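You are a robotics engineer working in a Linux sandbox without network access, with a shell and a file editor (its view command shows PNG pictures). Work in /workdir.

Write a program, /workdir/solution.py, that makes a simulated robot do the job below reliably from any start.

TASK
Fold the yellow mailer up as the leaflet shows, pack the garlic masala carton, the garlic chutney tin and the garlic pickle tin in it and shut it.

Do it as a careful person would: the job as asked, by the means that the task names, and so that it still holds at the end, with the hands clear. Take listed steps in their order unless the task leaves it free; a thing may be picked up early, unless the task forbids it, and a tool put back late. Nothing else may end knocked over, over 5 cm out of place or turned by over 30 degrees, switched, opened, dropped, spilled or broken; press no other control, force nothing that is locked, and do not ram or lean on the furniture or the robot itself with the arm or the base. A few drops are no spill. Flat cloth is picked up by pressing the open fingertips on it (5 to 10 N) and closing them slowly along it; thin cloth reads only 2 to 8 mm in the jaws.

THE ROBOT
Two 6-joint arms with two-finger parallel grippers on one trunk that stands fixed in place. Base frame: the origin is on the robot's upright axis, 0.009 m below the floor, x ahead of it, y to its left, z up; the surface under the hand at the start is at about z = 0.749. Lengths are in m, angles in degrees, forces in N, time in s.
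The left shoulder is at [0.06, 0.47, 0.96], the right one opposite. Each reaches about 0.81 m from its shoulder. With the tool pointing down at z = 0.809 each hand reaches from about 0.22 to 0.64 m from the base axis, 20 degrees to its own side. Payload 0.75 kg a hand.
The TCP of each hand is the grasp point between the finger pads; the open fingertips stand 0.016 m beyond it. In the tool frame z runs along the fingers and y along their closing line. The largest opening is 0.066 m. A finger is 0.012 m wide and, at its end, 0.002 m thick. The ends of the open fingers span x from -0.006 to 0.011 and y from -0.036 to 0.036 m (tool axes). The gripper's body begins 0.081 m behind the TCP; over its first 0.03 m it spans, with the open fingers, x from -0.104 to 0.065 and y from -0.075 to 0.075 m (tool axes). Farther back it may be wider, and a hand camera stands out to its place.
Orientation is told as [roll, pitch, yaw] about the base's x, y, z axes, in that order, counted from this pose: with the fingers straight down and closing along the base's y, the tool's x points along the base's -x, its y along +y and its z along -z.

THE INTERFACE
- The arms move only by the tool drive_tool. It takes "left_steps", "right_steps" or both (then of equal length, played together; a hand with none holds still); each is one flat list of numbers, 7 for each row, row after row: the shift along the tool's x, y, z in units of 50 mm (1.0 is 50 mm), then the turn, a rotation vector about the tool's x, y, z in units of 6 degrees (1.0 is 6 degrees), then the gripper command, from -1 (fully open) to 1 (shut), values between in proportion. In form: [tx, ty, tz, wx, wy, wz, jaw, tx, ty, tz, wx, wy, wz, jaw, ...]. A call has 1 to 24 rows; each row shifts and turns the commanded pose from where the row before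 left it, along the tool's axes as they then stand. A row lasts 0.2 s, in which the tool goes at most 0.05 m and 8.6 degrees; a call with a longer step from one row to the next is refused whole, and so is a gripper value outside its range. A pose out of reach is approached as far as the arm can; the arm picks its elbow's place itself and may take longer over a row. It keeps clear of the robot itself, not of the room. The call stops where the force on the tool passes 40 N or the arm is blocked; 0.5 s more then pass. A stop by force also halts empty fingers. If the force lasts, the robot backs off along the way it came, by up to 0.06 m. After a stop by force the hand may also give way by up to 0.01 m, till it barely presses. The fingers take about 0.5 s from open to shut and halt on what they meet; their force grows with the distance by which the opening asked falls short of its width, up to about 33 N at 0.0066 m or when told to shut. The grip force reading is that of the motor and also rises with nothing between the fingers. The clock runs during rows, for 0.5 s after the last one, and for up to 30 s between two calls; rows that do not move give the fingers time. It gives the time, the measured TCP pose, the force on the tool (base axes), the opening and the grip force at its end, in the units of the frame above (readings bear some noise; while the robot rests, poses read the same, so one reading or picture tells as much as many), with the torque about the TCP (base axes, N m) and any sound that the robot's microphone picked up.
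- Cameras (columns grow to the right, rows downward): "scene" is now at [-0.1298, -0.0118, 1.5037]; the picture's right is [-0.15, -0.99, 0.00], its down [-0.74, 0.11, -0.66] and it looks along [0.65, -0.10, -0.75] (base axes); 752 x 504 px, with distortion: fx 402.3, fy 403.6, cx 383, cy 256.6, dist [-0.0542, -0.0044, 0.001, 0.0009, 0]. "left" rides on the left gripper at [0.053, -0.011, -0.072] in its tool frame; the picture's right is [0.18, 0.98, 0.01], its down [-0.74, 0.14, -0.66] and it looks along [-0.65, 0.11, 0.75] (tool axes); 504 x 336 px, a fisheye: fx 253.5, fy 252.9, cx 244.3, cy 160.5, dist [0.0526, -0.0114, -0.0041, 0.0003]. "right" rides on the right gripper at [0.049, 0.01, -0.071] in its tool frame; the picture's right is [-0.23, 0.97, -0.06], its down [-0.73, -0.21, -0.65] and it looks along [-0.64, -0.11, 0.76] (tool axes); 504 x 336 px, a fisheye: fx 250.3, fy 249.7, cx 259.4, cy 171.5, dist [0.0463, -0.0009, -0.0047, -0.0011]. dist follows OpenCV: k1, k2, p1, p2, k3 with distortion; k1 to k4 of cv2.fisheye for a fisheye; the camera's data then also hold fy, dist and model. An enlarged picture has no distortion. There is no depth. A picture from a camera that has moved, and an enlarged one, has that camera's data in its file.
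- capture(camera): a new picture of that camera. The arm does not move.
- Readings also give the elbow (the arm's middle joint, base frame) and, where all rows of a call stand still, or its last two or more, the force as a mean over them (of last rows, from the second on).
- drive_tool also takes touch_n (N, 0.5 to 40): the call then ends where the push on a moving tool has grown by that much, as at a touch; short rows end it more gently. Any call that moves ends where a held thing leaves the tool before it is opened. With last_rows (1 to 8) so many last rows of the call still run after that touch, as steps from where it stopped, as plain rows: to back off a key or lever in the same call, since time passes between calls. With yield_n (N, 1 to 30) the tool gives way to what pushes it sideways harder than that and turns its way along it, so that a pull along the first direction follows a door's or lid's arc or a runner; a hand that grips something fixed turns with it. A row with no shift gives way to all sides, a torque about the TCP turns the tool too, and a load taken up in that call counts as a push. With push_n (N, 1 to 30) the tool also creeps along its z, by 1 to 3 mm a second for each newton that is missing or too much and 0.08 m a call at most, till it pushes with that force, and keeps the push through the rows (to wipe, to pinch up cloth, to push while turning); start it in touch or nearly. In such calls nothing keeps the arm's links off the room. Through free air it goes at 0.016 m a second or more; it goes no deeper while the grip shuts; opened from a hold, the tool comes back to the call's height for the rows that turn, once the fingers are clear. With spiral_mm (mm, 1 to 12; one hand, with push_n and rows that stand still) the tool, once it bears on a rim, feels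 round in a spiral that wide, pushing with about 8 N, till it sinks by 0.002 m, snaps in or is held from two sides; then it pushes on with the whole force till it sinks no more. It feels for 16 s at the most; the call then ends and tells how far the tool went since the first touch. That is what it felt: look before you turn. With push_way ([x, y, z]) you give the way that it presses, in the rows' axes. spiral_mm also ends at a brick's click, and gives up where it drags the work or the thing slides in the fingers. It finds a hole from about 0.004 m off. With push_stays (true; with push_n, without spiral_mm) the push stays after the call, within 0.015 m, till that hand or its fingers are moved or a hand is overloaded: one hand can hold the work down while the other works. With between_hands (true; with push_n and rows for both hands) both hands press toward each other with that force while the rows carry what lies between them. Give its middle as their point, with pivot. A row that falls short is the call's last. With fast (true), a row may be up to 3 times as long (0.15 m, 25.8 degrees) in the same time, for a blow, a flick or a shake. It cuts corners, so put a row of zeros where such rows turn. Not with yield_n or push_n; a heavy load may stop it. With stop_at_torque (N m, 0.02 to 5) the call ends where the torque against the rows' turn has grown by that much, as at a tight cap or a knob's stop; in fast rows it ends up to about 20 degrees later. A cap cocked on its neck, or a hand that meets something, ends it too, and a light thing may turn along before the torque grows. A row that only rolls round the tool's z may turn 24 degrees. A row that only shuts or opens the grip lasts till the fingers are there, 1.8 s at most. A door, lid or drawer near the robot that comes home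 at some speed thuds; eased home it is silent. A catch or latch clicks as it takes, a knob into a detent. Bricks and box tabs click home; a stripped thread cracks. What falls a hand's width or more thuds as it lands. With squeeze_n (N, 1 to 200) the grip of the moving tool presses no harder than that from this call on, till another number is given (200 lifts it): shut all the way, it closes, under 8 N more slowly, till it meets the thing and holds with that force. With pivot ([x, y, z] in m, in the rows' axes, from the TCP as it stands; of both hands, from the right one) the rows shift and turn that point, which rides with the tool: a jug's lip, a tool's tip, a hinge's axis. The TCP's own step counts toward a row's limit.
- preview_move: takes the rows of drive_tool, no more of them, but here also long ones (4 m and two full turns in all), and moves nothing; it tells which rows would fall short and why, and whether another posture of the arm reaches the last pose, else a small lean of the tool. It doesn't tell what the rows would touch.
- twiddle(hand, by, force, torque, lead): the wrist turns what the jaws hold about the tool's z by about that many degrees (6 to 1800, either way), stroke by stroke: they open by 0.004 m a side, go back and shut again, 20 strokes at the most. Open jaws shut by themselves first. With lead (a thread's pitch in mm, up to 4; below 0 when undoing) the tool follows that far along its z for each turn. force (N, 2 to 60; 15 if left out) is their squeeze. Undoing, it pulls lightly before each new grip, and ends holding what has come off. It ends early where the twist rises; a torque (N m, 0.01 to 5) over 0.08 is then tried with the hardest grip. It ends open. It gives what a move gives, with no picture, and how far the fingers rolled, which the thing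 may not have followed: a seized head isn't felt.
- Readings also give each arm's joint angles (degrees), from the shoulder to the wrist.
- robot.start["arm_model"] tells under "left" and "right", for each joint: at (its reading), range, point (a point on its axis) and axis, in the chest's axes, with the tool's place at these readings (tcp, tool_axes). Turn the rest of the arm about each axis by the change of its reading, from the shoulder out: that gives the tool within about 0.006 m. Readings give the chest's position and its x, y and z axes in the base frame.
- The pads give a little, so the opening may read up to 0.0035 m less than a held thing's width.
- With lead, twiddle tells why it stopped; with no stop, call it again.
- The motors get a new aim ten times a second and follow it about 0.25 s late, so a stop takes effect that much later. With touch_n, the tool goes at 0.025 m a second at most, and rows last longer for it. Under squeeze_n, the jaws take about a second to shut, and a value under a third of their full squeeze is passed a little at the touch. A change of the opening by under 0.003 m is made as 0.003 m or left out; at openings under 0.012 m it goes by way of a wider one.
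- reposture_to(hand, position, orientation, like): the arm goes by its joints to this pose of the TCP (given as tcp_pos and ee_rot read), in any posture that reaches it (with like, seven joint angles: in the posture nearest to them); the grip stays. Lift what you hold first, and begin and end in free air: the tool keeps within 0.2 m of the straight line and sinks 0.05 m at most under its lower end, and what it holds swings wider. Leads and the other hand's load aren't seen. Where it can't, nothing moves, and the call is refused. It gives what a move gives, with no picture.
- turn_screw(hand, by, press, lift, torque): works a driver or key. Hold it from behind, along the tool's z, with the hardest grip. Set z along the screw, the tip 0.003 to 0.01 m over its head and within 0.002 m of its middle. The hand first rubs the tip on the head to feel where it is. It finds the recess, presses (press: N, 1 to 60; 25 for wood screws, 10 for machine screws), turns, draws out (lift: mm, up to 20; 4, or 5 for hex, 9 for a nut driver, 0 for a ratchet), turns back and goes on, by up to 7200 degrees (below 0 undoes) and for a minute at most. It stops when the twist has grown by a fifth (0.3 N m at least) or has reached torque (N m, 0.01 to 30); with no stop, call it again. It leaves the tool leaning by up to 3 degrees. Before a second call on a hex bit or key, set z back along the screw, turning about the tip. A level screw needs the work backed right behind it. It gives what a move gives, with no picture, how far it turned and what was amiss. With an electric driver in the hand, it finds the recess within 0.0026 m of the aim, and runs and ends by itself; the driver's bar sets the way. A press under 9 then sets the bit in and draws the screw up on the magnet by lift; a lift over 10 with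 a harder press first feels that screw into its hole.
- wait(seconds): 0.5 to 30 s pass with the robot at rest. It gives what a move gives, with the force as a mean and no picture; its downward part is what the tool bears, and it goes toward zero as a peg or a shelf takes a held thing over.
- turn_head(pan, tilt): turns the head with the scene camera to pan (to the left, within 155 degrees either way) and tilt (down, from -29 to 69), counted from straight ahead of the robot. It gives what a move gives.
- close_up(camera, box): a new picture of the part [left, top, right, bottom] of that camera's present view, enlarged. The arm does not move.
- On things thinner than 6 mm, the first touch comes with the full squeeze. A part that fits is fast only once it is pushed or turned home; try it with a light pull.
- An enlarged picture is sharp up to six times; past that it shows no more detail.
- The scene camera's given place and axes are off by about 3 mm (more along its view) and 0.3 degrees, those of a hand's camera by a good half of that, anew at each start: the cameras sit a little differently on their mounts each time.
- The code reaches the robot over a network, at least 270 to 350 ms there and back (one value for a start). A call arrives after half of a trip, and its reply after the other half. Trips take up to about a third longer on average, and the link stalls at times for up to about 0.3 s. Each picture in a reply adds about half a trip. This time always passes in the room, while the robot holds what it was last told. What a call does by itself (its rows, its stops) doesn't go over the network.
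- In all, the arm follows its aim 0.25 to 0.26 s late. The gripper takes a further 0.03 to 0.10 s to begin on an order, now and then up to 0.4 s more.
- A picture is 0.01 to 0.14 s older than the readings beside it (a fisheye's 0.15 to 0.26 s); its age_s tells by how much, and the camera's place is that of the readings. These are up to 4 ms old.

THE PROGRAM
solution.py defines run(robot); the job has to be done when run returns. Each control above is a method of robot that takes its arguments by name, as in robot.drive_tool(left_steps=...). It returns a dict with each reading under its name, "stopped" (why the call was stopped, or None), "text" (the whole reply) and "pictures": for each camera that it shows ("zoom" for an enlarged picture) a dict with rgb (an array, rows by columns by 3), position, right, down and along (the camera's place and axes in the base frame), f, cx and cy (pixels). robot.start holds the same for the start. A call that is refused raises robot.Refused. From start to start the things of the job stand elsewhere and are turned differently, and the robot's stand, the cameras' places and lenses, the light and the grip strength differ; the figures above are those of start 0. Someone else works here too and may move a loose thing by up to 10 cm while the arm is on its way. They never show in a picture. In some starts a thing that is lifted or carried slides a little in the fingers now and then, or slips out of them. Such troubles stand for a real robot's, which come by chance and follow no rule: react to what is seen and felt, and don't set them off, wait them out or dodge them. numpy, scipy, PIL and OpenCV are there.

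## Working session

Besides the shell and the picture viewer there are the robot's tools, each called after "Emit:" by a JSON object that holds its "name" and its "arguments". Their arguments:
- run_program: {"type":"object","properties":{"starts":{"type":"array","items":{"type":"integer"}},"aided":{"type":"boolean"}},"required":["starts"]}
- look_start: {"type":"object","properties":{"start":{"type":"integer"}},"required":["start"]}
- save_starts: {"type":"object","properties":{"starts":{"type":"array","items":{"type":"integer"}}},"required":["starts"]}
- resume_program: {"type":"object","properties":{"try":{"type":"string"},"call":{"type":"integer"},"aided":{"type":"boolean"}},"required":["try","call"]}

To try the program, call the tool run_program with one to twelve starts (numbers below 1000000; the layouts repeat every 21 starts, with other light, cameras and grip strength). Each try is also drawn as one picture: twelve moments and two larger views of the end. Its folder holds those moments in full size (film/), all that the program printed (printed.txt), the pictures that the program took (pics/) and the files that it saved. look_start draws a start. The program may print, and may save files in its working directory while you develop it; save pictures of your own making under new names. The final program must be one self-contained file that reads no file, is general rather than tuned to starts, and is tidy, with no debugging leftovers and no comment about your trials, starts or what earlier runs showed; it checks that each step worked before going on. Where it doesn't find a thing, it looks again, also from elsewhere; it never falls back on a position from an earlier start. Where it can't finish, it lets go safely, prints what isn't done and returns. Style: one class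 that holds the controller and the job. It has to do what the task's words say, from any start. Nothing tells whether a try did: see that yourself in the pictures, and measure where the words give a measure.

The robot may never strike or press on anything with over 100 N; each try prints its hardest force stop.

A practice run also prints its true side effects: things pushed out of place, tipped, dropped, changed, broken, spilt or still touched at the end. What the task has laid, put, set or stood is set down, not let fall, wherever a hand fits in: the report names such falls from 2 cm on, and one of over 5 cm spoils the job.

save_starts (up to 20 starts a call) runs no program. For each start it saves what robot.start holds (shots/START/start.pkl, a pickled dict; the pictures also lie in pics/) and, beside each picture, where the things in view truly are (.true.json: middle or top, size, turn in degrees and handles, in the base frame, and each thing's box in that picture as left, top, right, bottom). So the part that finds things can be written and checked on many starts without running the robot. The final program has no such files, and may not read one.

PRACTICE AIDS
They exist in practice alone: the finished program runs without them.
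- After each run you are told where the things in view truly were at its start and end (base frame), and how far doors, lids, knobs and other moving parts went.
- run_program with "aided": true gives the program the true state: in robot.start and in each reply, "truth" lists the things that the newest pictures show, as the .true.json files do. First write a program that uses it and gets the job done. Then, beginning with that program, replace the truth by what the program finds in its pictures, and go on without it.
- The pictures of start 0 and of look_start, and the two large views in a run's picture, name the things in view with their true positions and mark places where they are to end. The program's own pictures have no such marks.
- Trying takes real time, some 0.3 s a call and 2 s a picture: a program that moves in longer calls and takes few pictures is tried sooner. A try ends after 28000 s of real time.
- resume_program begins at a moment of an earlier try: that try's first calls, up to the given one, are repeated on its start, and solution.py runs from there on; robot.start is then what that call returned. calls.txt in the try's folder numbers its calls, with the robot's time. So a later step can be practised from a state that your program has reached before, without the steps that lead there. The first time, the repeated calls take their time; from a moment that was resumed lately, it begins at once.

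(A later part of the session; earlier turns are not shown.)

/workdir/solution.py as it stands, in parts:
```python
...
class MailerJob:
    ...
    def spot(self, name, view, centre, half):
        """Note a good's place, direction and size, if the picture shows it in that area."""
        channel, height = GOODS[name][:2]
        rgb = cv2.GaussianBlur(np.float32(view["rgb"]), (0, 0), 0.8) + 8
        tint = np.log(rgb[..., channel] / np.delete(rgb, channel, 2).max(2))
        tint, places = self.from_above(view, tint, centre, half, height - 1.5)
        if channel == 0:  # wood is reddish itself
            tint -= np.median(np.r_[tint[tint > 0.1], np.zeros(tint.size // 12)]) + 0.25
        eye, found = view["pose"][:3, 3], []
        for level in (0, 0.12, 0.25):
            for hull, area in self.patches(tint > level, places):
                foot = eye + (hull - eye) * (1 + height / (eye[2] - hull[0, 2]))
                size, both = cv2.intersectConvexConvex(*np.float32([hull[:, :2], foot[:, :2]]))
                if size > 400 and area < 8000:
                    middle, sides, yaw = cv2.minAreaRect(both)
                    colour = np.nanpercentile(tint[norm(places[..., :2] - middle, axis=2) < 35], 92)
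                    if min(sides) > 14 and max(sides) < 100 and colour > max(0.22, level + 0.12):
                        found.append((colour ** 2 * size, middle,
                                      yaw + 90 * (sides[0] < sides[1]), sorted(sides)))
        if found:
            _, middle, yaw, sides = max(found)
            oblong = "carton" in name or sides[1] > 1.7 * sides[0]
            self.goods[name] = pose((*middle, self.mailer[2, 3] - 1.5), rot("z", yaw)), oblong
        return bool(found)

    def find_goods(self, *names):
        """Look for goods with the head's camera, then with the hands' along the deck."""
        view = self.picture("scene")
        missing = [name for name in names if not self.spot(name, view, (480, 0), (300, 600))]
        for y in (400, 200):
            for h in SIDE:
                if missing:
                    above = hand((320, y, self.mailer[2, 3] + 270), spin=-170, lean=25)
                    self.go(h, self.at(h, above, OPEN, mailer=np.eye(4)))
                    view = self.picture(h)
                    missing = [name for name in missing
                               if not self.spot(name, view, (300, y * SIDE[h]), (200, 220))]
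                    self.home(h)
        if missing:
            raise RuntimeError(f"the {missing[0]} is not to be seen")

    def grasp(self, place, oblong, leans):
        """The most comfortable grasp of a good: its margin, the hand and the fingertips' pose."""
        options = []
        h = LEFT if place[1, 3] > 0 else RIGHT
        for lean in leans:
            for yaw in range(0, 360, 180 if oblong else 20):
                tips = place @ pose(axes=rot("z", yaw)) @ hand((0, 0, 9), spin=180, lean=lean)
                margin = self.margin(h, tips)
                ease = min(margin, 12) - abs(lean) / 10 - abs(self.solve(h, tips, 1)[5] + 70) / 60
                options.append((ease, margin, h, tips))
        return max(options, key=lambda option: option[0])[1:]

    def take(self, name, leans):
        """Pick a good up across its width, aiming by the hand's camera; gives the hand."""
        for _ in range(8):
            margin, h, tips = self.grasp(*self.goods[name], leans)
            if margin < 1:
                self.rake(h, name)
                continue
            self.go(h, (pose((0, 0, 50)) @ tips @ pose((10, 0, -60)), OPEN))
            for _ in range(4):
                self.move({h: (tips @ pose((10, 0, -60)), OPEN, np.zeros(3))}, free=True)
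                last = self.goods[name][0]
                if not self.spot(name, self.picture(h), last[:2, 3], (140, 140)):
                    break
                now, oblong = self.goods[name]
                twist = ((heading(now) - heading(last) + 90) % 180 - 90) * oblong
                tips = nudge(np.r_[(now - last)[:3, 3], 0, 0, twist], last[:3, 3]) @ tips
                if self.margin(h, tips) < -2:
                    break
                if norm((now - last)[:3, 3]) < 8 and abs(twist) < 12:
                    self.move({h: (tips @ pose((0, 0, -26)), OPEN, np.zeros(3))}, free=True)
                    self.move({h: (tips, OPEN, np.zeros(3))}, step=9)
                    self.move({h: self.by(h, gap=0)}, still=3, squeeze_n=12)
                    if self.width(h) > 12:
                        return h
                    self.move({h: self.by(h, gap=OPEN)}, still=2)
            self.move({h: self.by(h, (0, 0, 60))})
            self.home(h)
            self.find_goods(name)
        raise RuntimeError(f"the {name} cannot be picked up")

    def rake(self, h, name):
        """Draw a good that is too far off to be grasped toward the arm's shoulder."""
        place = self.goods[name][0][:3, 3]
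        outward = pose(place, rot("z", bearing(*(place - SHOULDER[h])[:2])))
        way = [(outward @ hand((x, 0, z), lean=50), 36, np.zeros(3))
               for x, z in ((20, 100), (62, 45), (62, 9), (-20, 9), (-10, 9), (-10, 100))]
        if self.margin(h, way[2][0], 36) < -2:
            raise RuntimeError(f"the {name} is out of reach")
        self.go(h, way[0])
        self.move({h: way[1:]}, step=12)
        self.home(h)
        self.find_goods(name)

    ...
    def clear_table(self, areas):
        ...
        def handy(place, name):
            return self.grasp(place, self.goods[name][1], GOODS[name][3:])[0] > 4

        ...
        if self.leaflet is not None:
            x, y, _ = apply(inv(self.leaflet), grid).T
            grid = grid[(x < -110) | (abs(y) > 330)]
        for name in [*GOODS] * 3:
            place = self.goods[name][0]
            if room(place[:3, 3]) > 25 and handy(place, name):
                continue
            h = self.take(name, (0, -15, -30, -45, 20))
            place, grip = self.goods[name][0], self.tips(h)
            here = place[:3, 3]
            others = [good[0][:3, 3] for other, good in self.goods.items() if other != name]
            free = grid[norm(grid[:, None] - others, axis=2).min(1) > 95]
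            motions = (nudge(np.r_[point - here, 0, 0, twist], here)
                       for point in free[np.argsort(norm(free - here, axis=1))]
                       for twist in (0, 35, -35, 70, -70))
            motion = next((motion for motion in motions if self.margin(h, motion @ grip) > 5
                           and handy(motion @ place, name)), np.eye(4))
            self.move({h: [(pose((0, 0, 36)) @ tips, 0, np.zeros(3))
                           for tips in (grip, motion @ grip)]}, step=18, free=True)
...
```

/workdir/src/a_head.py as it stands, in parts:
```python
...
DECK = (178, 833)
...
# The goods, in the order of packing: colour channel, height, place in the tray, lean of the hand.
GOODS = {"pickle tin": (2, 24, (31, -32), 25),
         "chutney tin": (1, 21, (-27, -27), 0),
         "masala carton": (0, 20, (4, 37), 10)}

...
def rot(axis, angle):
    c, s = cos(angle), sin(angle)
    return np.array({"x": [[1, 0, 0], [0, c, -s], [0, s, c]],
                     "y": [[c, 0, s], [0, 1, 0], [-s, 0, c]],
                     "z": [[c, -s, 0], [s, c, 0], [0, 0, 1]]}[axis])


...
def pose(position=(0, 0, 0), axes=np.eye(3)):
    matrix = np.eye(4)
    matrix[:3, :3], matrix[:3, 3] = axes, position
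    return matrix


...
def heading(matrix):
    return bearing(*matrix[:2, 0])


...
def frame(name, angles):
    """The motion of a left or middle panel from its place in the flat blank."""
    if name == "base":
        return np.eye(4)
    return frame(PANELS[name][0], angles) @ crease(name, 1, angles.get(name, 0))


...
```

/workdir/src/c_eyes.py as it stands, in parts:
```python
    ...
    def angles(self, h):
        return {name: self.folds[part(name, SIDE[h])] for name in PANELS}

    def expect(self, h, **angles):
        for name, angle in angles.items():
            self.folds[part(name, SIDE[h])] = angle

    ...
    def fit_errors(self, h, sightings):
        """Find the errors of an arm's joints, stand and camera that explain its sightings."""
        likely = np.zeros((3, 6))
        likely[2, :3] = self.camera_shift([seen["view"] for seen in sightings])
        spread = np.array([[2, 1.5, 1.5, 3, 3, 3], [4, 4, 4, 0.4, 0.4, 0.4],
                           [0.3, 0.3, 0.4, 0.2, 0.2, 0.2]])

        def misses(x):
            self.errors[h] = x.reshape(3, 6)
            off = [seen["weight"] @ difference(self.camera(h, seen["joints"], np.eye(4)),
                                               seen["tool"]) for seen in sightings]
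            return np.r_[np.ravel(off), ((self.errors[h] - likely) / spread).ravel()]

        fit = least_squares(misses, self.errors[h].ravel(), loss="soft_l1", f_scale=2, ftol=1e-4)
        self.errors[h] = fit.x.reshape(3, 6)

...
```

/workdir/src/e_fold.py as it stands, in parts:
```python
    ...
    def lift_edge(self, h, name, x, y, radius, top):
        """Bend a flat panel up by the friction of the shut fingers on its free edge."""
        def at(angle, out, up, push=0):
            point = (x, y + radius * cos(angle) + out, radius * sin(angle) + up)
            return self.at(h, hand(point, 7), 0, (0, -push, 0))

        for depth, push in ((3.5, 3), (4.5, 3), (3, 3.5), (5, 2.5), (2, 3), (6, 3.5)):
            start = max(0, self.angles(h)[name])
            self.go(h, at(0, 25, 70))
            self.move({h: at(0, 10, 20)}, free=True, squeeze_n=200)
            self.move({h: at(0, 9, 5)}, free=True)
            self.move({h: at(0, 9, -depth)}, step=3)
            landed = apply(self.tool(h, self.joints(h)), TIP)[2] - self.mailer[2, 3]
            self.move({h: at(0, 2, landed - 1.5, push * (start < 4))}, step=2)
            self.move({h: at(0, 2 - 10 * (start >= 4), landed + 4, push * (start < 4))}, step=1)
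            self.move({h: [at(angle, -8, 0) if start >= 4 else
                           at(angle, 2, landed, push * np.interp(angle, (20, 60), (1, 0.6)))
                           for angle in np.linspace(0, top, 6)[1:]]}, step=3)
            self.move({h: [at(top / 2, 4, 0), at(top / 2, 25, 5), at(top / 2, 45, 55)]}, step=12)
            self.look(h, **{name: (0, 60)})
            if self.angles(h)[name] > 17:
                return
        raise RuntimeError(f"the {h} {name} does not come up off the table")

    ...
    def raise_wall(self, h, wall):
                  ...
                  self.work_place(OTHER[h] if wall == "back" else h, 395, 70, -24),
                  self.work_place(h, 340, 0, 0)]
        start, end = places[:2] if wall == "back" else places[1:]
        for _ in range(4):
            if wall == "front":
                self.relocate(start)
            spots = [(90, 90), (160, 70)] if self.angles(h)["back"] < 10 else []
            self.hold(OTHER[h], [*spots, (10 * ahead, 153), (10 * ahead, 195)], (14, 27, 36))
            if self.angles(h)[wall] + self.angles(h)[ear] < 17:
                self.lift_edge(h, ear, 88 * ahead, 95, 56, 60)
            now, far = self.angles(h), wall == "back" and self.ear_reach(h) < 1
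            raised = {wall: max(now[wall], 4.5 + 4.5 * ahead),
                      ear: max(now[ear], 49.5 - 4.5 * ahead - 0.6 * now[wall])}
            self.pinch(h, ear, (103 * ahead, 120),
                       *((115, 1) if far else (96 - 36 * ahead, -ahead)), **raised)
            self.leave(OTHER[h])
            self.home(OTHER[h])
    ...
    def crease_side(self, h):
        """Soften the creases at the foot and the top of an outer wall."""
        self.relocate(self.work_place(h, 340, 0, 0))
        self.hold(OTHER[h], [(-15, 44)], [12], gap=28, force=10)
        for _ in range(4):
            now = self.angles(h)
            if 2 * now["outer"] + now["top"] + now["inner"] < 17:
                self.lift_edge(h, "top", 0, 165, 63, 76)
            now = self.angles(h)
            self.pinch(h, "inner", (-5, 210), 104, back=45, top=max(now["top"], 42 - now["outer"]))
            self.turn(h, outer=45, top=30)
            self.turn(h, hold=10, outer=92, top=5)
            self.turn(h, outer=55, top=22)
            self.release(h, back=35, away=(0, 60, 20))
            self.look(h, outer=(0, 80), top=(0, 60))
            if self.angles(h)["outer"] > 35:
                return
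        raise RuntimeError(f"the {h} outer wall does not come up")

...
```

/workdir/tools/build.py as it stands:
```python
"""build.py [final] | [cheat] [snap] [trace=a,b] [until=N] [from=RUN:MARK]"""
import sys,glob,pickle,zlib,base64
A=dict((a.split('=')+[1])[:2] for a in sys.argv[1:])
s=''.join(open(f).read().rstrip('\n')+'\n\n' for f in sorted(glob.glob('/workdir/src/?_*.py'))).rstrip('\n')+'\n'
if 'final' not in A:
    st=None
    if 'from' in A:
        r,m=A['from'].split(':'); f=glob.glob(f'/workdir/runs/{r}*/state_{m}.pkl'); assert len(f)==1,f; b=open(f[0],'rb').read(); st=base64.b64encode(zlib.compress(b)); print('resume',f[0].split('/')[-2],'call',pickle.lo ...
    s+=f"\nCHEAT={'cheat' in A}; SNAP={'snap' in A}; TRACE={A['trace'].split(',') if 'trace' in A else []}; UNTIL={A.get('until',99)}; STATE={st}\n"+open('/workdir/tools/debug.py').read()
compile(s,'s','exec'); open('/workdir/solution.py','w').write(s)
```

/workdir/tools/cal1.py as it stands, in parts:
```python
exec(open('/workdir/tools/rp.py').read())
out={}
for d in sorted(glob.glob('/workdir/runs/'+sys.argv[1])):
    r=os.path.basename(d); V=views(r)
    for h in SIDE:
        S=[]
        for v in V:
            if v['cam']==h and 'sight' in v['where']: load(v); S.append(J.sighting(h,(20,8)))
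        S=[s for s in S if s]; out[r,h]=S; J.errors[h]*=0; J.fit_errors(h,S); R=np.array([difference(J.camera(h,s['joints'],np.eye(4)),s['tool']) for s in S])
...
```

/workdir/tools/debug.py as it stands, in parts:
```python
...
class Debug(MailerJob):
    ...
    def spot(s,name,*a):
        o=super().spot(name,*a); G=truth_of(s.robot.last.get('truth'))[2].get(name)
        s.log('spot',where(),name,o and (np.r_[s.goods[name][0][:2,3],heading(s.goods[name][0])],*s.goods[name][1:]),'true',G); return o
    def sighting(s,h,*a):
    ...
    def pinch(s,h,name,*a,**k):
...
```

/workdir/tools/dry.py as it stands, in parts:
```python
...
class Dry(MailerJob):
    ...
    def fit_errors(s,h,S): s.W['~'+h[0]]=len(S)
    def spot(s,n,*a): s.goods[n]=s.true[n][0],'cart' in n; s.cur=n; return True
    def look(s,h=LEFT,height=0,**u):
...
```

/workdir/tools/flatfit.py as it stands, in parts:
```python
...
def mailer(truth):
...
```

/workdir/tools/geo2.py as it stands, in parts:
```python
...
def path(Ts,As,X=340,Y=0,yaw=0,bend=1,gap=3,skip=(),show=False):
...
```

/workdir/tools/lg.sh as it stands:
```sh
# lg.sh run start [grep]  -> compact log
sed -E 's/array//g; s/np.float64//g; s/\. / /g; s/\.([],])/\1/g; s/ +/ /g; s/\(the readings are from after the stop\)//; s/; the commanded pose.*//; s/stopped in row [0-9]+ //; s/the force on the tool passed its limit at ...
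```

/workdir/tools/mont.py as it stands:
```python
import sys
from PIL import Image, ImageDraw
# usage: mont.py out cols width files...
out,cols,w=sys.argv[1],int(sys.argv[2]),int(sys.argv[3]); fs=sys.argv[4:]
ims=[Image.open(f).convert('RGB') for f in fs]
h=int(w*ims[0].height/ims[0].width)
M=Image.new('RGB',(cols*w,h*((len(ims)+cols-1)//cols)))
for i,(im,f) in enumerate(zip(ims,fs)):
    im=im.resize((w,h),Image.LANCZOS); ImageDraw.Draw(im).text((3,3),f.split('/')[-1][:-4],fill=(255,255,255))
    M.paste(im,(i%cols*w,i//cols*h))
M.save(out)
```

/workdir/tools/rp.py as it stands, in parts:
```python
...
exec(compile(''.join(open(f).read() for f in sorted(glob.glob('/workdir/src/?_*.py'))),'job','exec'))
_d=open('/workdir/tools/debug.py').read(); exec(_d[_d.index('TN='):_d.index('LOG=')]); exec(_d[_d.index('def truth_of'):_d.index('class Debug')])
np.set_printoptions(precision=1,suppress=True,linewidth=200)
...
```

View /workdir/v/a.png

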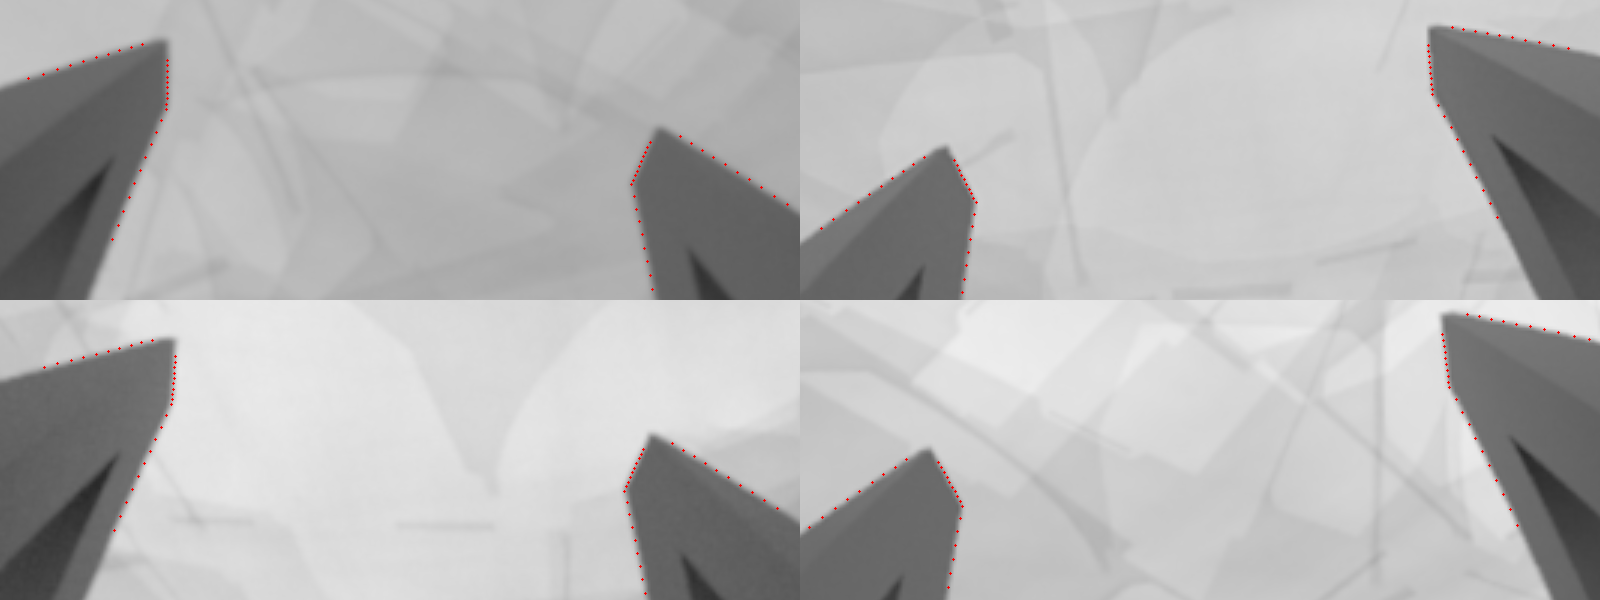

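```bash
cd /workdir && export OMP_NUM_THREADS=1 && python - <<'E'
import sys; sys.path.insert(0,'/workdir/tools'); from ed import *
sub('c_eyes','[4, 4, 4, 0.4, 0.4, 0.4]','[6, 6, 6, 0.4, 0.4, 0.4]')
sub('c_eyes','''    def expect(self''','''    def slope(self, h, name):
        return np.degrees(np.arccos(min(frame(name, self.angles(h))[2, 2], 1)))

    def expect(self''')
sub('e_fold','start = max(0, self.angles(h)[name])','start = self.slope(h, name)')
sub('e_fold','if self.angles(h)[name] > 17:','if self.slope(h, name) > 17:')
sub('e_fold','if self.angles(h)[wall] + self.angles(h)[ear] < 17:','if self.slope(h, ear) < 17:')
sub('e_fold','''            now = self.angles(h)
            if 2 * now["outer"] + now["top"] + now["inner"] < 17:
                self.lift_edge(h, "top", 0, 165, 63, 76)
            now = self.angles(h)
            self.pinch(h, "inner", (-5, 210), 104, back=45, top=max(now["top"], 42 - now["outer"]))
''','''            if self.slope(h, "inner") < 17:
                self.lift_edge(h, "inner", 0, 165, 63, 76)
            top = max(self.slope(h, "inner"), 42) - self.angles(h)["outer"]
            self.pinch(h, "inner", (-5, 210), 104, back=45, top=top, inner=0)
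''')
sub('d_goods','''            _, middle, yaw, sides = max(found)
            oblong = "carton" in name or sides[1] > 1.7 * sides[0]
            self.goods[name] = pose((*middle, self.mailer[2, 3] - 1.5), rot("z", yaw)), oblong''','''            _, middle, yaw = max(found)
            self.goods[name] = pose((*middle, self.mailer[2, 3] - 1.5), rot("z", yaw))''')
sub('d_goods','''middle,
                                      yaw + 90 * (sides[0] < sides[1]), sorted(sides)))''','''middle, yaw + 90 * (sides[0] < sides[1])))''')
sub('d_goods',"place, direction and size,","place and direction,")
sub('d_goods','''if not self.spot(name, view, (480, 0), (300, 600))]''','''if not self.spot(name, view, (480, 0), (300, 600))
                   or self.goods[name][0, 3] < DECK[0] + 65]''')
sub('d_goods','def grasp(self, place, oblong, leans)','def grasp(self, name, place, leans)')
sub('d_goods','180 if oblong else 20','180 if name == CARTON else 20')
sub('d_goods','self.grasp(*self.goods[name], leans)','self.grasp(name, self.goods[name], leans)')
sub('d_goods','now, oblong = self.goods[name]','now = self.goods[name]')
sub('d_goods','* oblong','* (name == CARTON)')
sub('d_goods','self.goods[name][0][','self.goods[name][',0)
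sub('d_goods','self.goods[name][0]\n','self.goods[name]\n',0)
sub('d_goods','self.goods[name][0], self.tips','self.goods[name], self.tips')
sub('d_goods','self.grasp(place, self.goods[name][1], GOODS','self.grasp(name, place, GOODS')
sub('d_goods','good[0][:3, 3]','good[:3, 3]')
sub('a_head','GOODS = {','CARTON = "masala carton"\nGOODS = {'); sub('a_head','"masala carton": (0','CARTON: (0')
sub('/workdir/tools/dry.py',"s.goods[n]=s.true[n][0],'cart' in n;","s.goods[n]=s.true[n][0];")
sub('/workdir/tools/debug.py',"o and (np.r_[s.goods[name][0][:2,3],heading(s.goods[name][0])],*s.goods[name][1:])","o and np.r_[s.goods[name][:2,3],heading(s.goods[name])].round()")
E
grep -n "goods\[" src/*.py | cut -c1-150 | grep '\]\[[01]\]'; python tools/dry.py "[14]" | cut -c1-200; python tools/build.py cheat trace=pack,roll_side,lift_edge,shut_lid
```

```text
14 1366s [345.   0.] ~l  8 | ~r  8 | p->[ 430. -420.] 0 | c->[ 535. -375.] 0 | fold_ears.turn hands 20 | crease_side.turn l sing 12,hands 21,r sing 12 | roll_side hands 17 | roll_side.leave hands 24 |
```

Emit:
{"name": "run_program", "arguments": {"starts": [3,0,8,14], "aided": true}}

```text
start 3: the program ran to its end; ended at 937 s after 404 calls; force stops 0; side effects: none; picture: runs/051_start3/film.png
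truly, at the start (base frame, m): yellow mailer middle [0.341, 0.027, 0.741], turned -94.0 degrees; garlic masala carton middle [0.335, 0.349, 0.75], turned -116.0 degrees; yellow mailer inside top [0.345, 0.027, 0.743], turned -94.0 degrees; garlic chutney tin middle [0.393, -0.288, 0.749], turned -113.0 degrees; garlic pickle tin middle [0.505, -0.345, 0.751], turned 167.0 degrees; yellow mailer left outer wall middle [0.35, 0.157, 0.741], turned to 0.0 degrees (shut 90.0, open 0.0); yellow mailer left wall top middle [0.353, 0.192, 0.741], turned to 0.0 degrees (shut 90.0, open 0.0); yellow mailer left front ear middle [0.258, 0.156, 0.741], turned to -0.0 degrees (shut 90.0, open 0.0); yellow mailer right inner wall middle [0.328, -0.171, 0.741], turned to 0.0 degrees (shut 90.0, open 0.0); yellow mailer right wall top middle [0.33, -0.137, 0.741], turned to 0.0 degrees (shut 90.0, open 0.0); yellow mailer front wall middle [0.249, 0.034, 0.741], turned to 0.0 degrees (shut 90.0, open 0.0); yellow mailer left back ear middle [0.441, 0.143, 0.741], turned to 0.0 degrees (shut 90.0, open 0.0); yellow mailer right outer wall middle [0.332, -0.102, 0.741], turned to 0.0 degrees (shut 90.0, open 0.0); yellow mailer left inner wall middle [0.355, 0.226, 0.741], turned to 0.0 degrees (shut 90.0, open 0.0); yellow mailer back wall middle [0.434, 0.021, 0.741], turned to -0.0 degrees (shut 90.0, open 0.0); yellow mailer right front ear middle [0.241, -0.089, 0.741], turned to -0.0 degrees (shut 90.0, open 0.0)
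truly, at the end (base frame, m): yellow mailer middle [0.342, 0.001, 0.741], turned -90.0 degrees; garlic masala carton middle [0.332, 0.379, 0.75], turned -116.0 degrees; yellow mailer inside top [0.346, 0.001, 0.743], turned -90.0 degrees; garlic chutney tin middle [0.431, -0.425, 0.749], turned -113.0 degrees; garlic pickle tin middle [0.536, -0.378, 0.751], turned 166.0 degrees; yellow mailer right lid wing middle [0.405, -0.11, 0.865], turned to -1.3 degrees (shut 90.0, open 0.0); yellow mailer left lid wing middle [0.406, 0.111, 0.865], turned to 0.0 degrees (shut 90.0, open 0.0)
truly, parts that move: yellow mailer left outer wall turns from 90 (shut) to 0 (open) degrees: 0 at the start, -1.1 to 90.4 on the way, 89.6 at the end; yellow mailer left wall top turns from 90 (shut) to 0 (open) degrees: 0 at the start, 0 to 97.9 on the way, 80.7 at the end; yellow mailer left front ear turns from 90 (shut) to 0 (open) degrees: -0 at the start, -14 to 136.3 on the way, 89.5 at the end; yellow mailer right inner wall turns from 90 (shut) to 0 (open) degrees: 0 at the start, -1.7 to 108.2 on the way, 98.5 at the end; yellow mailer right wall top turns from 90 (shut) to 0 (open) degrees: 0 at the start, 0 to 98.5 on the way, 80.8 at the end; yellow mailer front wall turns from 90 (shut) to 0 (open) degrees: 0 at the start, -0.3 to 142.9 on the way, 89.4 at the end; yellow mailer left back ear turns from 90 (shut) to 0 (open) degrees: 0 at the start, -23.3 to 134.5 on the way, 89.5 at the end; yellow mailer right outer wall turns from 90 (shut) to 0 (open) degrees: 0 at the start, -2.3 to 89.9 on the way, 89.6 at the end
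Stopped: the pickle tin is not to be seen. Not done: 10, 11, 12, 13, 14, 15, 16.

start 0: the program ran to its end; ended at 971 s after 444 calls; force stops 1, the hardest at 45 N; side effects: parcel hangs over the edge; picture: runs/051_start0/film.png
truly, at the start (base frame, m): yellow mailer middle [0.385, -0.125, 0.751], turned -104.0 degrees; garlic masala carton middle [0.431, -0.356, 0.758], turned 136.0 degrees; yellow mailer inside top [0.388, -0.126, 0.752], turned -104.0 degrees; garlic chutney tin middle [0.655, 0.153, 0.759], turned -22.0 degrees; garlic pickle tin middle [0.251, -0.498, 0.761], turned -156.0 degrees; yellow mailer left front ear middle [0.326, 0.017, 0.751], turned to -0.0 degrees (shut 90.0, open 0.0); yellow mailer front wall middle [0.295, -0.102, 0.751], turned to 0.0 degrees (shut 90.0, open 0.0); yellow mailer left outer wall middle [0.417, 0.001, 0.751], turned to 0.0 degrees (shut 90.0, open 0.0); yellow mailer right inner wall middle [0.335, -0.318, 0.751], turned to 0.0 degrees (shut 90.0, open 0.0); yellow mailer left wall top middle [0.425, 0.035, 0.751], turned to 0.0 degrees (shut 90.0, open 0.0); yellow mailer right wall top middle [0.344, -0.284, 0.751], turned to 0.0 degrees (shut 90.0, open 0.0); yellow mailer left inner wall middle [0.434, 0.068, 0.751], turned to 0.0 degrees (shut 90.0, open 0.0); yellow mailer right back ear middle [0.443, -0.266, 0.751], turned to 0.0 degrees (shut 90.0, open 0.0); yellow mailer right outer wall middle [0.352, -0.251, 0.751], turned to 0.0 degrees (shut 90.0, open 0.0); yellow mailer right front ear middle [0.265, -0.221, 0.751], turned to -0.0 degrees (shut 90.0, open 0.0); yellow mailer left back ear middle [0.504, -0.029, 0.751], turned to 0.0 degrees (shut 90.0, open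 0.0)
truly, at the end (base frame, m): yellow mailer middle [0.28, -0.082, 0.751], turned -6.0 degrees; garlic masala carton middle [0.413, -0.437, 0.758], turned 136.0 degrees; garlic chutney tin middle [0.294, 0.019, 0.759], turned -73.0 degrees; garlic pickle tin middle [0.31, -0.051, 0.764], turned 41.0 degrees; yellow mailer front wall middle [0.274, -0.143, 0.782], turned to 89.5 degrees (shut 90.0, open 0.0); yellow mailer tuck flap middle [0.283, -0.057, 0.942], turned to -67.3 degrees (shut 90.0, open 0.0); yellow mailer right front ear middle [0.371, -0.126, 0.781], turned to 89.5 degrees (shut 90.0, open 0.0); yellow mailer left wall top middle [0.186, -0.072, 0.814], turned to 84.3 degrees (shut 90.0, open 0.0); yellow mailer lid middle [0.284, -0.049, 0.867], turned to 25.6 degrees (shut 90.0, open 0.0); yellow mailer right wall top middle [0.375, -0.092, 0.814], turned to 88.4 degrees (shut 90.0, open 0.0); yellow mailer left inner wall middle [0.189, -0.072, 0.783], turned to 95.0 degrees (shut 90.0, open 0.0); yellow mailer left outer wall middle [0.182, -0.072, 0.782], turned to 89.6 degrees (shut 90.0, open 0.0)
truly, parts that move: yellow mailer left front ear turns from 90 (shut) to 0 (open) degrees: -0 at the start, -22.7 to 136.3 on the way, 89.5 at the end; yellow mailer front wall turns from 90 (shut) to 0 (open) degrees: 0 at the start, 0 to 143 on the way, 89.5 at the end; yellow mailer left outer wall turns from 90 (shut) to 0 (open) degrees: 0 at the start, -2.5 to 90.4 on the way, 89.6 at the end; yellow mailer right inner wall turns from 90 (shut) to 0 (open) degrees: 0 at the start, -5.5 to 107.4 on the way, 90.9 at the end; yellow mailer left wall top turns from 90 (shut) to 0 (open) degrees: 0 at the start, 0 to 98.2 on the way, 84.3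 at the end; yellow mailer right wall top turns from 90 (shut) to 0 (open) degrees: 0 at the start, 0 to 98.2 on the way, 88.4 at the end; yellow mailer left inner wall turns from 90 (shut) to 0 (open) degrees: 0 at the start, -3.4 to 107.7 on the way, 95 at the end; yellow mailer right back ear turns from 90 (shut) to 0 (open) degrees: 0 at the start, -22.9 to 134.3 on the way, 89.5 at the end
Stopped: the right arm met something on its way. Not done: 11, 12, 13, 14, 15, 16.

start 8: the program ran to its end; ended at 955 s after 422 calls; force stops 0; side effects: none; picture: runs/051_start8/film.png
truly, at the start (base frame, m): yellow mailer middle [0.343, 0.028, 0.733], turned -64.0 degrees; garlic masala carton middle [0.637, -0.146, 0.742], turned -34.0 degrees; yellow mailer inside top [0.347, 0.03, 0.735], turned -64.0 degrees; garlic chutney tin middle [0.596, -0.352, 0.742], turned -136.0 degrees; garlic pickle tin middle [0.482, 0.329, 0.743], turned 135.0 degrees; yellow mailer right front ear middle [0.314, -0.122, 0.733], turned to -0.0 degrees (shut 90.0, open 0.0); yellow mailer right outer wall middle [0.4, -0.089, 0.733], turned to 0.0 degrees (shut 90.0, open 0.0); yellow mailer right wall top middle [0.415, -0.12, 0.733], turned to 0.0 degrees (shut 90.0, open 0.0); yellow mailer right inner wall middle [0.43, -0.151, 0.733], turned to 0.0 degrees (shut 90.0, open 0.0); yellow mailer left outer wall middle [0.286, 0.145, 0.733], turned to 0.0 degrees (shut 90.0, open 0.0); yellow mailer left back ear middle [0.372, 0.178, 0.733], turned to 0.0 degrees (shut 90.0, open 0.0); yellow mailer left wall top middle [0.271, 0.176, 0.733], turned to 0.0 degrees (shut 90.0, open 0.0); yellow mailer front wall middle [0.26, -0.013, 0.733], turned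 to 0.0 degrees (shut 90.0, open 0.0); yellow mailer left inner wall middle [0.256, 0.207, 0.733], turned to 0.0 degrees (shut 90.0, open 0.0); yellow mailer back wall middle [0.427, 0.069, 0.733], turned to -0.0 degrees (shut 90.0, open 0.0); yellow mailer left front ear middle [0.207, 0.098, 0.733], turned to -0.0 degrees (shut 90.0, open 0.0)
truly, at the end (base frame, m): yellow mailer middle [0.35, -0.003, 0.733], turned -92.0 degrees; garlic masala carton middle [0.567, -0.18, 0.742], turned -39.0 degrees; yellow mailer inside top [0.354, -0.003, 0.735], turned -92.0 degrees; garlic chutney tin middle [0.596, -0.352, 0.742], turned -136.0 degrees; garlic pickle tin middle [0.381, -0.039, 0.746], turned 94.0 degrees; yellow mailer right lid wing middle [0.411, -0.115, 0.857], turned to -1.4 degrees (shut 90.0, open 0.0); yellow mailer left lid wing middle [0.417, 0.105, 0.857], turned to 0.1 degrees (shut 90.0, open 0.0)
truly, parts that move: yellow mailer right front ear turns from 90 (shut) to 0 (open) degrees: -0 at the start, -22.8 to 136.1 on the way, 89.5 at the end; yellow mailer right outer wall turns from 90 (shut) to 0 (open) degrees: 0 at the start, -1.9 to 90.3 on the way, 89.6 at the end; yellow mailer right wall top turns from 90 (shut) to 0 (open) degrees: 0 at the start, -0.2 to 94.8 on the way, 80.4 at the end; yellow mailer right inner wall turns from 90 (shut) to 0 (open) degrees: 0 at the start, -5.2 to 108.1 on the way, 98.9 at the end; yellow mailer left outer wall turns from 90 (shut) to 0 (open) degrees: 0 at the start, -1 to 90.4 on the way, 89.6 at the end; yellow mailer left back ear turns from 90 (shut) to 0 (open) degrees: 0 at the start, -19.6 to 134.8 on the way, 89.5 at the end; yellow mailer left wall top turns from 90 (shut) to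 0 (open) degrees: 0 at the start, 0 to 96.1 on the way, 82.2 at the end; yellow mailer front wall turns from 90 (shut) to 0 (open) degrees: 0 at the start, 0 to 142.8 on the way, 89.3 at the end
Stopped: the chutney tin is not to be seen. Not done: 11, 12, 13, 14, 15, 16.

start 14: the program ran to its end; ended at 313 s after 167 calls; force stops 1, the hardest at 40 N; side effects: none; picture: runs/051_start14/film.png
truly, at the start (base frame, m): yellow mailer middle [0.278, 0.023, 0.732], turned -59.0 degrees; garlic masala carton middle [0.43, 0.392, 0.741], turned 89.0 degrees; yellow mailer inside top [0.281, 0.025, 0.733], turned -59.0 degrees; garlic chutney tin middle [0.212, -0.271, 0.74], turned 117.0 degrees; garlic pickle tin middle [0.38, -0.308, 0.743], turned -135.0 degrees; yellow mailer back wall middle [0.358, 0.071, 0.732], turned to -0.0 degrees (shut 90.0, open 0.0); yellow mailer left back ear middle [0.294, 0.175, 0.732], turned to 0.0 degrees (shut 90.0, open 0.0); yellow mailer lid middle [0.436, 0.117, 0.732], turned to -0.0 degrees (shut 90.0, open 0.0); yellow mailer left lid wing middle [0.381, 0.213, 0.732], turned to 0.0 degrees (shut 90.0, open 0.0); yellow mailer left outer wall middle [0.211, 0.135, 0.732], turned to 0.0 degrees (shut 90.0, open 0.0); yellow mailer left wall top middle [0.194, 0.165, 0.732], turned to 0.0 degrees (shut 90.0, open 0.0); yellow mailer right back ear middle [0.419, -0.036, 0.732], turned to 0.0 degrees (shut 90.0, open 0.0); yellow mailer right lid wing middle [0.493, 0.022, 0.732], turned to 0.0 degrees (shut 90.0, open 0.0); yellow mailer right wall top middle [0.361, -0.119, 0.732], turned to 0.0 degrees (shut 90.0, open 0.0); yellow mailer right inner wall middle [0.379, -0.148, 0.732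], turned to 0.0 degrees (shut 90.0, open 0.0); yellow mailer right front ear middle [0.261, -0.129, 0.732], turned to -0.0 degrees (shut 90.0, open 0.0)
truly, at the end (base frame, m): yellow mailer middle [0.291, 0.024, 0.732], turned -68.0 degrees; garlic masala carton middle [0.43, 0.392, 0.741], turned 89.0 degrees; yellow mailer inside top [0.295, 0.026, 0.734], turned -68.0 degrees; garlic chutney tin middle [0.542, -0.378, 0.74], turned 82.0 degrees; garlic pickle tin middle [0.433, -0.424, 0.743], turned -135.0 degrees; yellow mailer right inner wall middle [0.366, -0.16, 0.732], turned to -0.0 degrees (shut 90.0, open 0.0); yellow mailer left lid wing middle [0.422, 0.196, 0.732], turned to 0.0 degrees (shut 90.0, open 0.0); yellow mailer left inner wall middle [0.216, 0.209, 0.732], turned to -0.0 degrees (shut 90.0, open 0.0); yellow mailer left back ear middle [0.33, 0.172, 0.732], turned to 0.1 degrees (shut 90.0, open 0.0); yellow mailer right wall top middle [0.353, -0.128, 0.732], turned to 0.0 degrees (shut 90.0, open 0.0); yellow mailer right front ear middle [0.252, -0.124, 0.732], turned to 0.0 degrees (shut 90.0, open 0.0); yellow mailer left wall top middle [0.229, 0.177, 0.732], turned to 0.0 degrees (shut 90.0, open 0.0); yellow mailer right outer wall middle [0.34, -0.096, 0.732], turned to 0.0 degrees (shut 90.0, open 0.0); yellow mailer left outer wall middle [0.242, 0.145, 0.732], turned to -0.0 degrees (shut 90.0, open 0.0); yellow mailer right back ear middle [0.422, -0.055, 0.732], turned to 0.0 degrees (shut 90.0, open 0.0); yellow mailer lid middle [0.462, 0.094, 0.732], turned to 0.0 degrees (shut 90.0, open 0.0)
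truly, parts that move: yellow mailer back wall turns from 90 (shut) to 0 (open) degrees: -0 at the start, -0 to -0 on the way, -0 at the end; yellow mailer left back ear turns from 90 (shut) to 0 (open) degrees: 0 at the start, 0 to 0.2 on the way, 0.1 at the end; yellow mailer lid turns from 90 (shut) to 0 (open) degrees: -0 at the start, -0 to -0 on the way, 0 at the end; yellow mailer left lid wing turns from 90 (shut) to 0 (open) degrees: 0 at the start, 0 to 0 on the way, 0 at the end; yellow mailer left outer wall turns from 90 (shut) to 0 (open) degrees: 0 at the start, 0 to 0 on the way, -0 at the end; yellow mailer left wall top turns from 90 (shut) to 0 (open) degrees: 0 at the start, 0 to 0 on the way, 0 at the end; yellow mailer right back ear turns from 90 (shut) to 0 (open) degrees: 0 at the start, 0 to 0 on the way, 0 at the end; yellow mailer right lid wing turns from 90 (shut) to 0 (open) degrees: 0 at the start, 0 to 0 on the way, 0 at the end
Stopped: the left back_ear does not come up off the table. Not done: 2, 3, 4, 5, 6, 7, 8, 9, 10, 11, 12, 13, 14, 15, 16.
```

```bash
cd /workdir && W=150 bash tools/lg.sh 051 14 'errors|lift_edge:(8|9|11|13|14|15|19) |hold' | head -24;  W=170 bash tools/lg.sh 051 0 'pack'; bash tools/lg.sh 051 3 pack;  bash tools/lg.sh 051 8 'spot pack'; python tools/mont.py v/a.png 2 752 $(ls runs/051_start3/pics/*scene.png | tail -1) $(ls runs/051_start8/pics/*scene.png | tail -1) $(ls runs/051_start0/pics/*zoom.png | tail -2)
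```

```text
33 50s errors left [-0.8 0.8 0.4 2.8 -0.3 -3.6 1.1 3.9 3.3 0 -0.5 0 1.6 0.6 -1.2 -0.2 -0.3 0 ]
61 94s errors right [0.2 0.3 -0.6 -1.4 0.3 0.2 -3.6 6.2 1.6 0.1 0.4 0 -1.2 -1.1 2.3 0.1 -0.1 0 ]
98 172s look raise_wall:11.hold:11 True met0.99 M[275.6 26.2 732 30.4] err[-2.4 3.2 -0 -0.6] 
102 179s look raise_wall:11.hold:15 True met1.00 M[275.6 26.2 732 30.4] err[-2.4 3.2 -0 -0.6] 
105 192s > raise_wall:13.lift_edge:9 l w0.0 off[-0.1 -2.2 -0.2] 
107 194s > raise_wall:13.lift_edge:11 l w0.0 off[-0.4 -0.8 2.6] 
108 196s > raise_wall:13.lift_edge:13 l w0.0 off[0 5.7 1.2] 
109 198s > raise_wall:13.lift_edge:14 l w0.0 off[1.8 -3.9 0.8] 
110 202s > raise_wall:13.lift_edge:15 l w0.0 off[2.2 -2.9 -1 ] 
112 205s look raise_wall:13.lift_edge:19 True met1.00 M[277.9 28.5 732 28.5] err[-2.1 2.5 -0 -0.5] 
114 209s > raise_wall:13.lift_edge:9 l w0.0 off[2.8 1.9 -1.3] 
116 211s > raise_wall:13.lift_edge:11 l w0.0 off[0.2 -1.6 3.3] 
117 213s > raise_wall:13.lift_edge:13 l w0.0 off[0.5 5.2 1.5] 
118 215s > raise_wall:13.lift_edge:14 l w0.0 off[-0 -2.7 -1.4] 
119 220s > raise_wall:13.lift_edge:15 l w0.0 off[-0.4 -3.5 0.8] 
121 222s look raise_wall:13.lift_edge:19 True met1.00 M[280.9 30.7 732 26.5] err[-2.1 2.7 -0 -0.5] 
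123 226s > raise_wall:13.lift_edge:9 l w0.0 off[-0.9 0.4 -0 ] 
125 228s > raise_wall:13.lift_edge:11 l w0.0 off[-0.7 -1.3 1.8] 
126 !! raise_wall:13.lift_edge:13 (left hand):  40 N 
126 230s > raise_wall:13.lift_edge:13 l w0.0 off[0 0 0] 
127 233s > raise_wall:13.lift_edge:14 l w0.0 off[-1.6 -6.5 1 ] 
128 238s > raise_wall:13.lift_edge:15 l w0.0 off[-1 -3.4 -0.6] 
130 240s look raise_wall:13.lift_edge:19 True met1.00 M[281.8 31.9 732 25.7] err[-2.2 2.9 -0 -0.3] 
132 244s > raise_wall:13.lift_edge:9 l w0.0 off[-1.8 1.5 -1.9] 
395 879s STEP packing the pickle tin
396 879s spot pack:4.find_goods:3 pickle tin [253 -497 0] true [251 -498 761 -156 0]
397 882s > pack:7.take:7.go:14 r w66.0 off[0 -0.3 1.3] 
398 883s > pack:7.take:9 r w66.0 off[0.1 -1.2 1 ] 
399 883s spot pack:7.take:11 pickle tin [253 -495 90] true [251 -498 761 -156 0]
400 885s > pack:7.take:19 r w66.0 off[-0.1 0.2 0.3] 
401 886s > pack:7.take:20 r w66.0 off[0.4 0.2 0.1] 
402 889s > pack:7.take:21 r w49.7 off[-0.3 -0.3 -1.5] 
403 891s > pack:13 r w49.7 off[0.3 -0.3 -0.7] 
404 895s > pack:14 r w49.7 off[-0.8 0.9 -1 ] 
405 895s look pack:15 True met0.72 M[349.2 -2.7 750.4 0.9] err[-0.8 1.3 -0.6 -0.1] b90 f90 Lbe90 Rbe94(90) Lfe89 Rfe88 Lo89 Ro89 Lt85(81) Rt79(81) Li102(98) Ri99
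406 899s > pack:20 r w49.5 off[-2.6 -1 -6.5] 
407 902s > pack:23 r w49.5 off[-2.6 2.9 0.8] 
408 903s > pack:24.put_down:2 r w56.5 off[0.3 1.7 0.3] 
409 905s > pack:24.put_down:3 r w56.5 off[1.1 0.1 -0.9] 
410 908s > pack:25 r w56.5 off[1.7 0.2 1.3] 
411 910s > pack:26.home:1 r w56.5 off[1.1 -0.1 2.5] 
412 910s look pack:27 True met0.71 M[349 -2.7 750.4 0.9] err[-1 1.3 -0.6 -0.1] b89 f91 Lbe90 Rbe97 Lfe87 Rfe88 Lo89 Ro89 Lt85(81) Rt79(81) Li102(98) Ri99
413 910s spot pack:4.find_goods:3 pickle tin [387 -34 45] true [380 -34 764 -39 0]
413 910s STEP packing the chutney tin
414 910s spot pack:4.find_goods:3 chutney tin [580 181 0] true [580 178 759 -19 0]
416 923s > pack:7.take:7.go:14 l w66.0 off[-4.5 -0.2 -6.7] 
417 924s > pack:7.take:9 l w66.0 off[-5.1 -0.4 -18.8] 
418 924s spot pack:7.take:11 chutney tin [578 177 0] true [580 178 759 -19 0]
419 926s > pack:7.take:19 l w66.0 off[-3.2 2.7 -9.5] 
420 927s > pack:7.take:20 l w66.0 off[2.9 -1 10 ] 
421 930s > pack:7.take:21 l w49.7 off[0.4 0.1 2.7] 
422 931s > pack:13 l w49.7 off[-1 0.7 -2.6] 
423 934s > pack:14 l w49.7 off[6.6 -3.3 10.4] 
426 934s look pack:15 False met0.75 M[315.3 7.8 750.4 26.4] err[0.3 0.8 -0.6 0.4] b94(91) f89 l0(4) Lw0(3) Lbe90 Rbe96 Lfe87(90) Rfe88 Lo91 Ro89 Lt85(82) Rt81 Li102(98) R
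427 940s > pack:20 l w49.9 off[-1.8 -17.1 51.5] 
428 !! pack:23 (left hand):  45 N 
428 942s > pack:23 l w49.5 off[0 0 0] 
429 944s > pack:24.put_down:2 l w56.3 off[-0.2 0.7 -0.1] 
430 946s > pack:24.put_down:3 l w56.3 off[2.5 5 -12.3] 
431 949s > pack:25 l w56.3 off[2.8 3 -7 ] 
432 952s > pack:26.home:1 l w56.3 off[-1.7 3.6 -7.3] 
437 952s LOOK FAILED pack:27 met0.52 M[315.3 7.8 750.4 26.4] err[22.3 172.8 -0.6 -29.6] b94 f89 l0(18!!) k2(-54!!) Lbe90 Rbe96 Lfe87 Rfe88 Lo91 Ro89 Lt85 Rt81 Li102 Ri99(
438 952s spot pack:4.find_goods:3 chutney tin [301 -32 45] true [299 -34 759 -26 0]
439 !! pack:7.take:7.go:14 (right hand): the arm was blocked (hand on something outside)
439 960s > pack:7.take:7.go:14 r w65.1 off[0 0 0] 
390 905s STEP packing the pickle tin
391 905s spot pack:4.find_goods:3 pickle tin False true [536 -378 751 166 0]
392 912s > pack:4.find_goods:9.go:14 l w66.0 off[0.1 1 1 ] 
393 912s spot pack:4.find_goods:12 pickle tin False true [536 -378 751 166 0]
394 914s > pack:4.find_goods:13.home:1 l w66.0 off[-4.3 0.1 -0.9] 
396 923s > pack:4.find_goods:9.go:14 r w65.8 off[-1.9 -0.1 -1.8] 
397 923s spot pack:4.find_goods:12 pickle tin False true [536 -378 751 166 0]
398 925s > pack:4.find_goods:13.home:1 r w65.8 off[-1.4 -1 -2.6] 
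399 928s > pack:4.find_goods:9.go:14 l w66.0 off[0.5 0.2 -0.1] 
400 928s spot pack:4.find_goods:12 pickle tin False true [536 -378 751 166 0]
401 931s > pack:4.find_goods:13.home:1 l w66.0 off[-3.1 2.9 1.3] 
402 934s > pack:4.find_goods:9.go:14 r w65.8 off[1.1 -1.3 0 ] 
403 934s spot pack:4.find_goods:12 pickle tin False true [536 -378 751 166 0]
404 937s > pack:4.find_goods:13.home:1 r w65.8 off[-1.3 0.7 -0.1] 
391 892s spot pack:4.find_goods:3 pickle tin [450 410 0] true [447 406 743 135 0]
394 899s spot pack:7.take:11 pickle tin [444 405 0] true [447 406 743 135 0]
408 926s spot pack:4.find_goods:3 pickle tin [386 -40 45] true [381 -39 746 94 0]
409 926s spot pack:4.find_goods:3 chutney tin False true [596 -352 742 -136 0]
411 930s spot pack:4.find_goods:12 chutney tin False true [596 -352 742 -136 0]
415 941s spot pack:4.find_goods:12 chutney tin False true [596 -352 742 -136 0]
418 946s spot pack:4.find_goods:12 chutney tin False true [596 -352 742 -136 0]
421 951s spot pack:4.find_goods:12 chutney tin False true [596 -352 742 -136 0]
```

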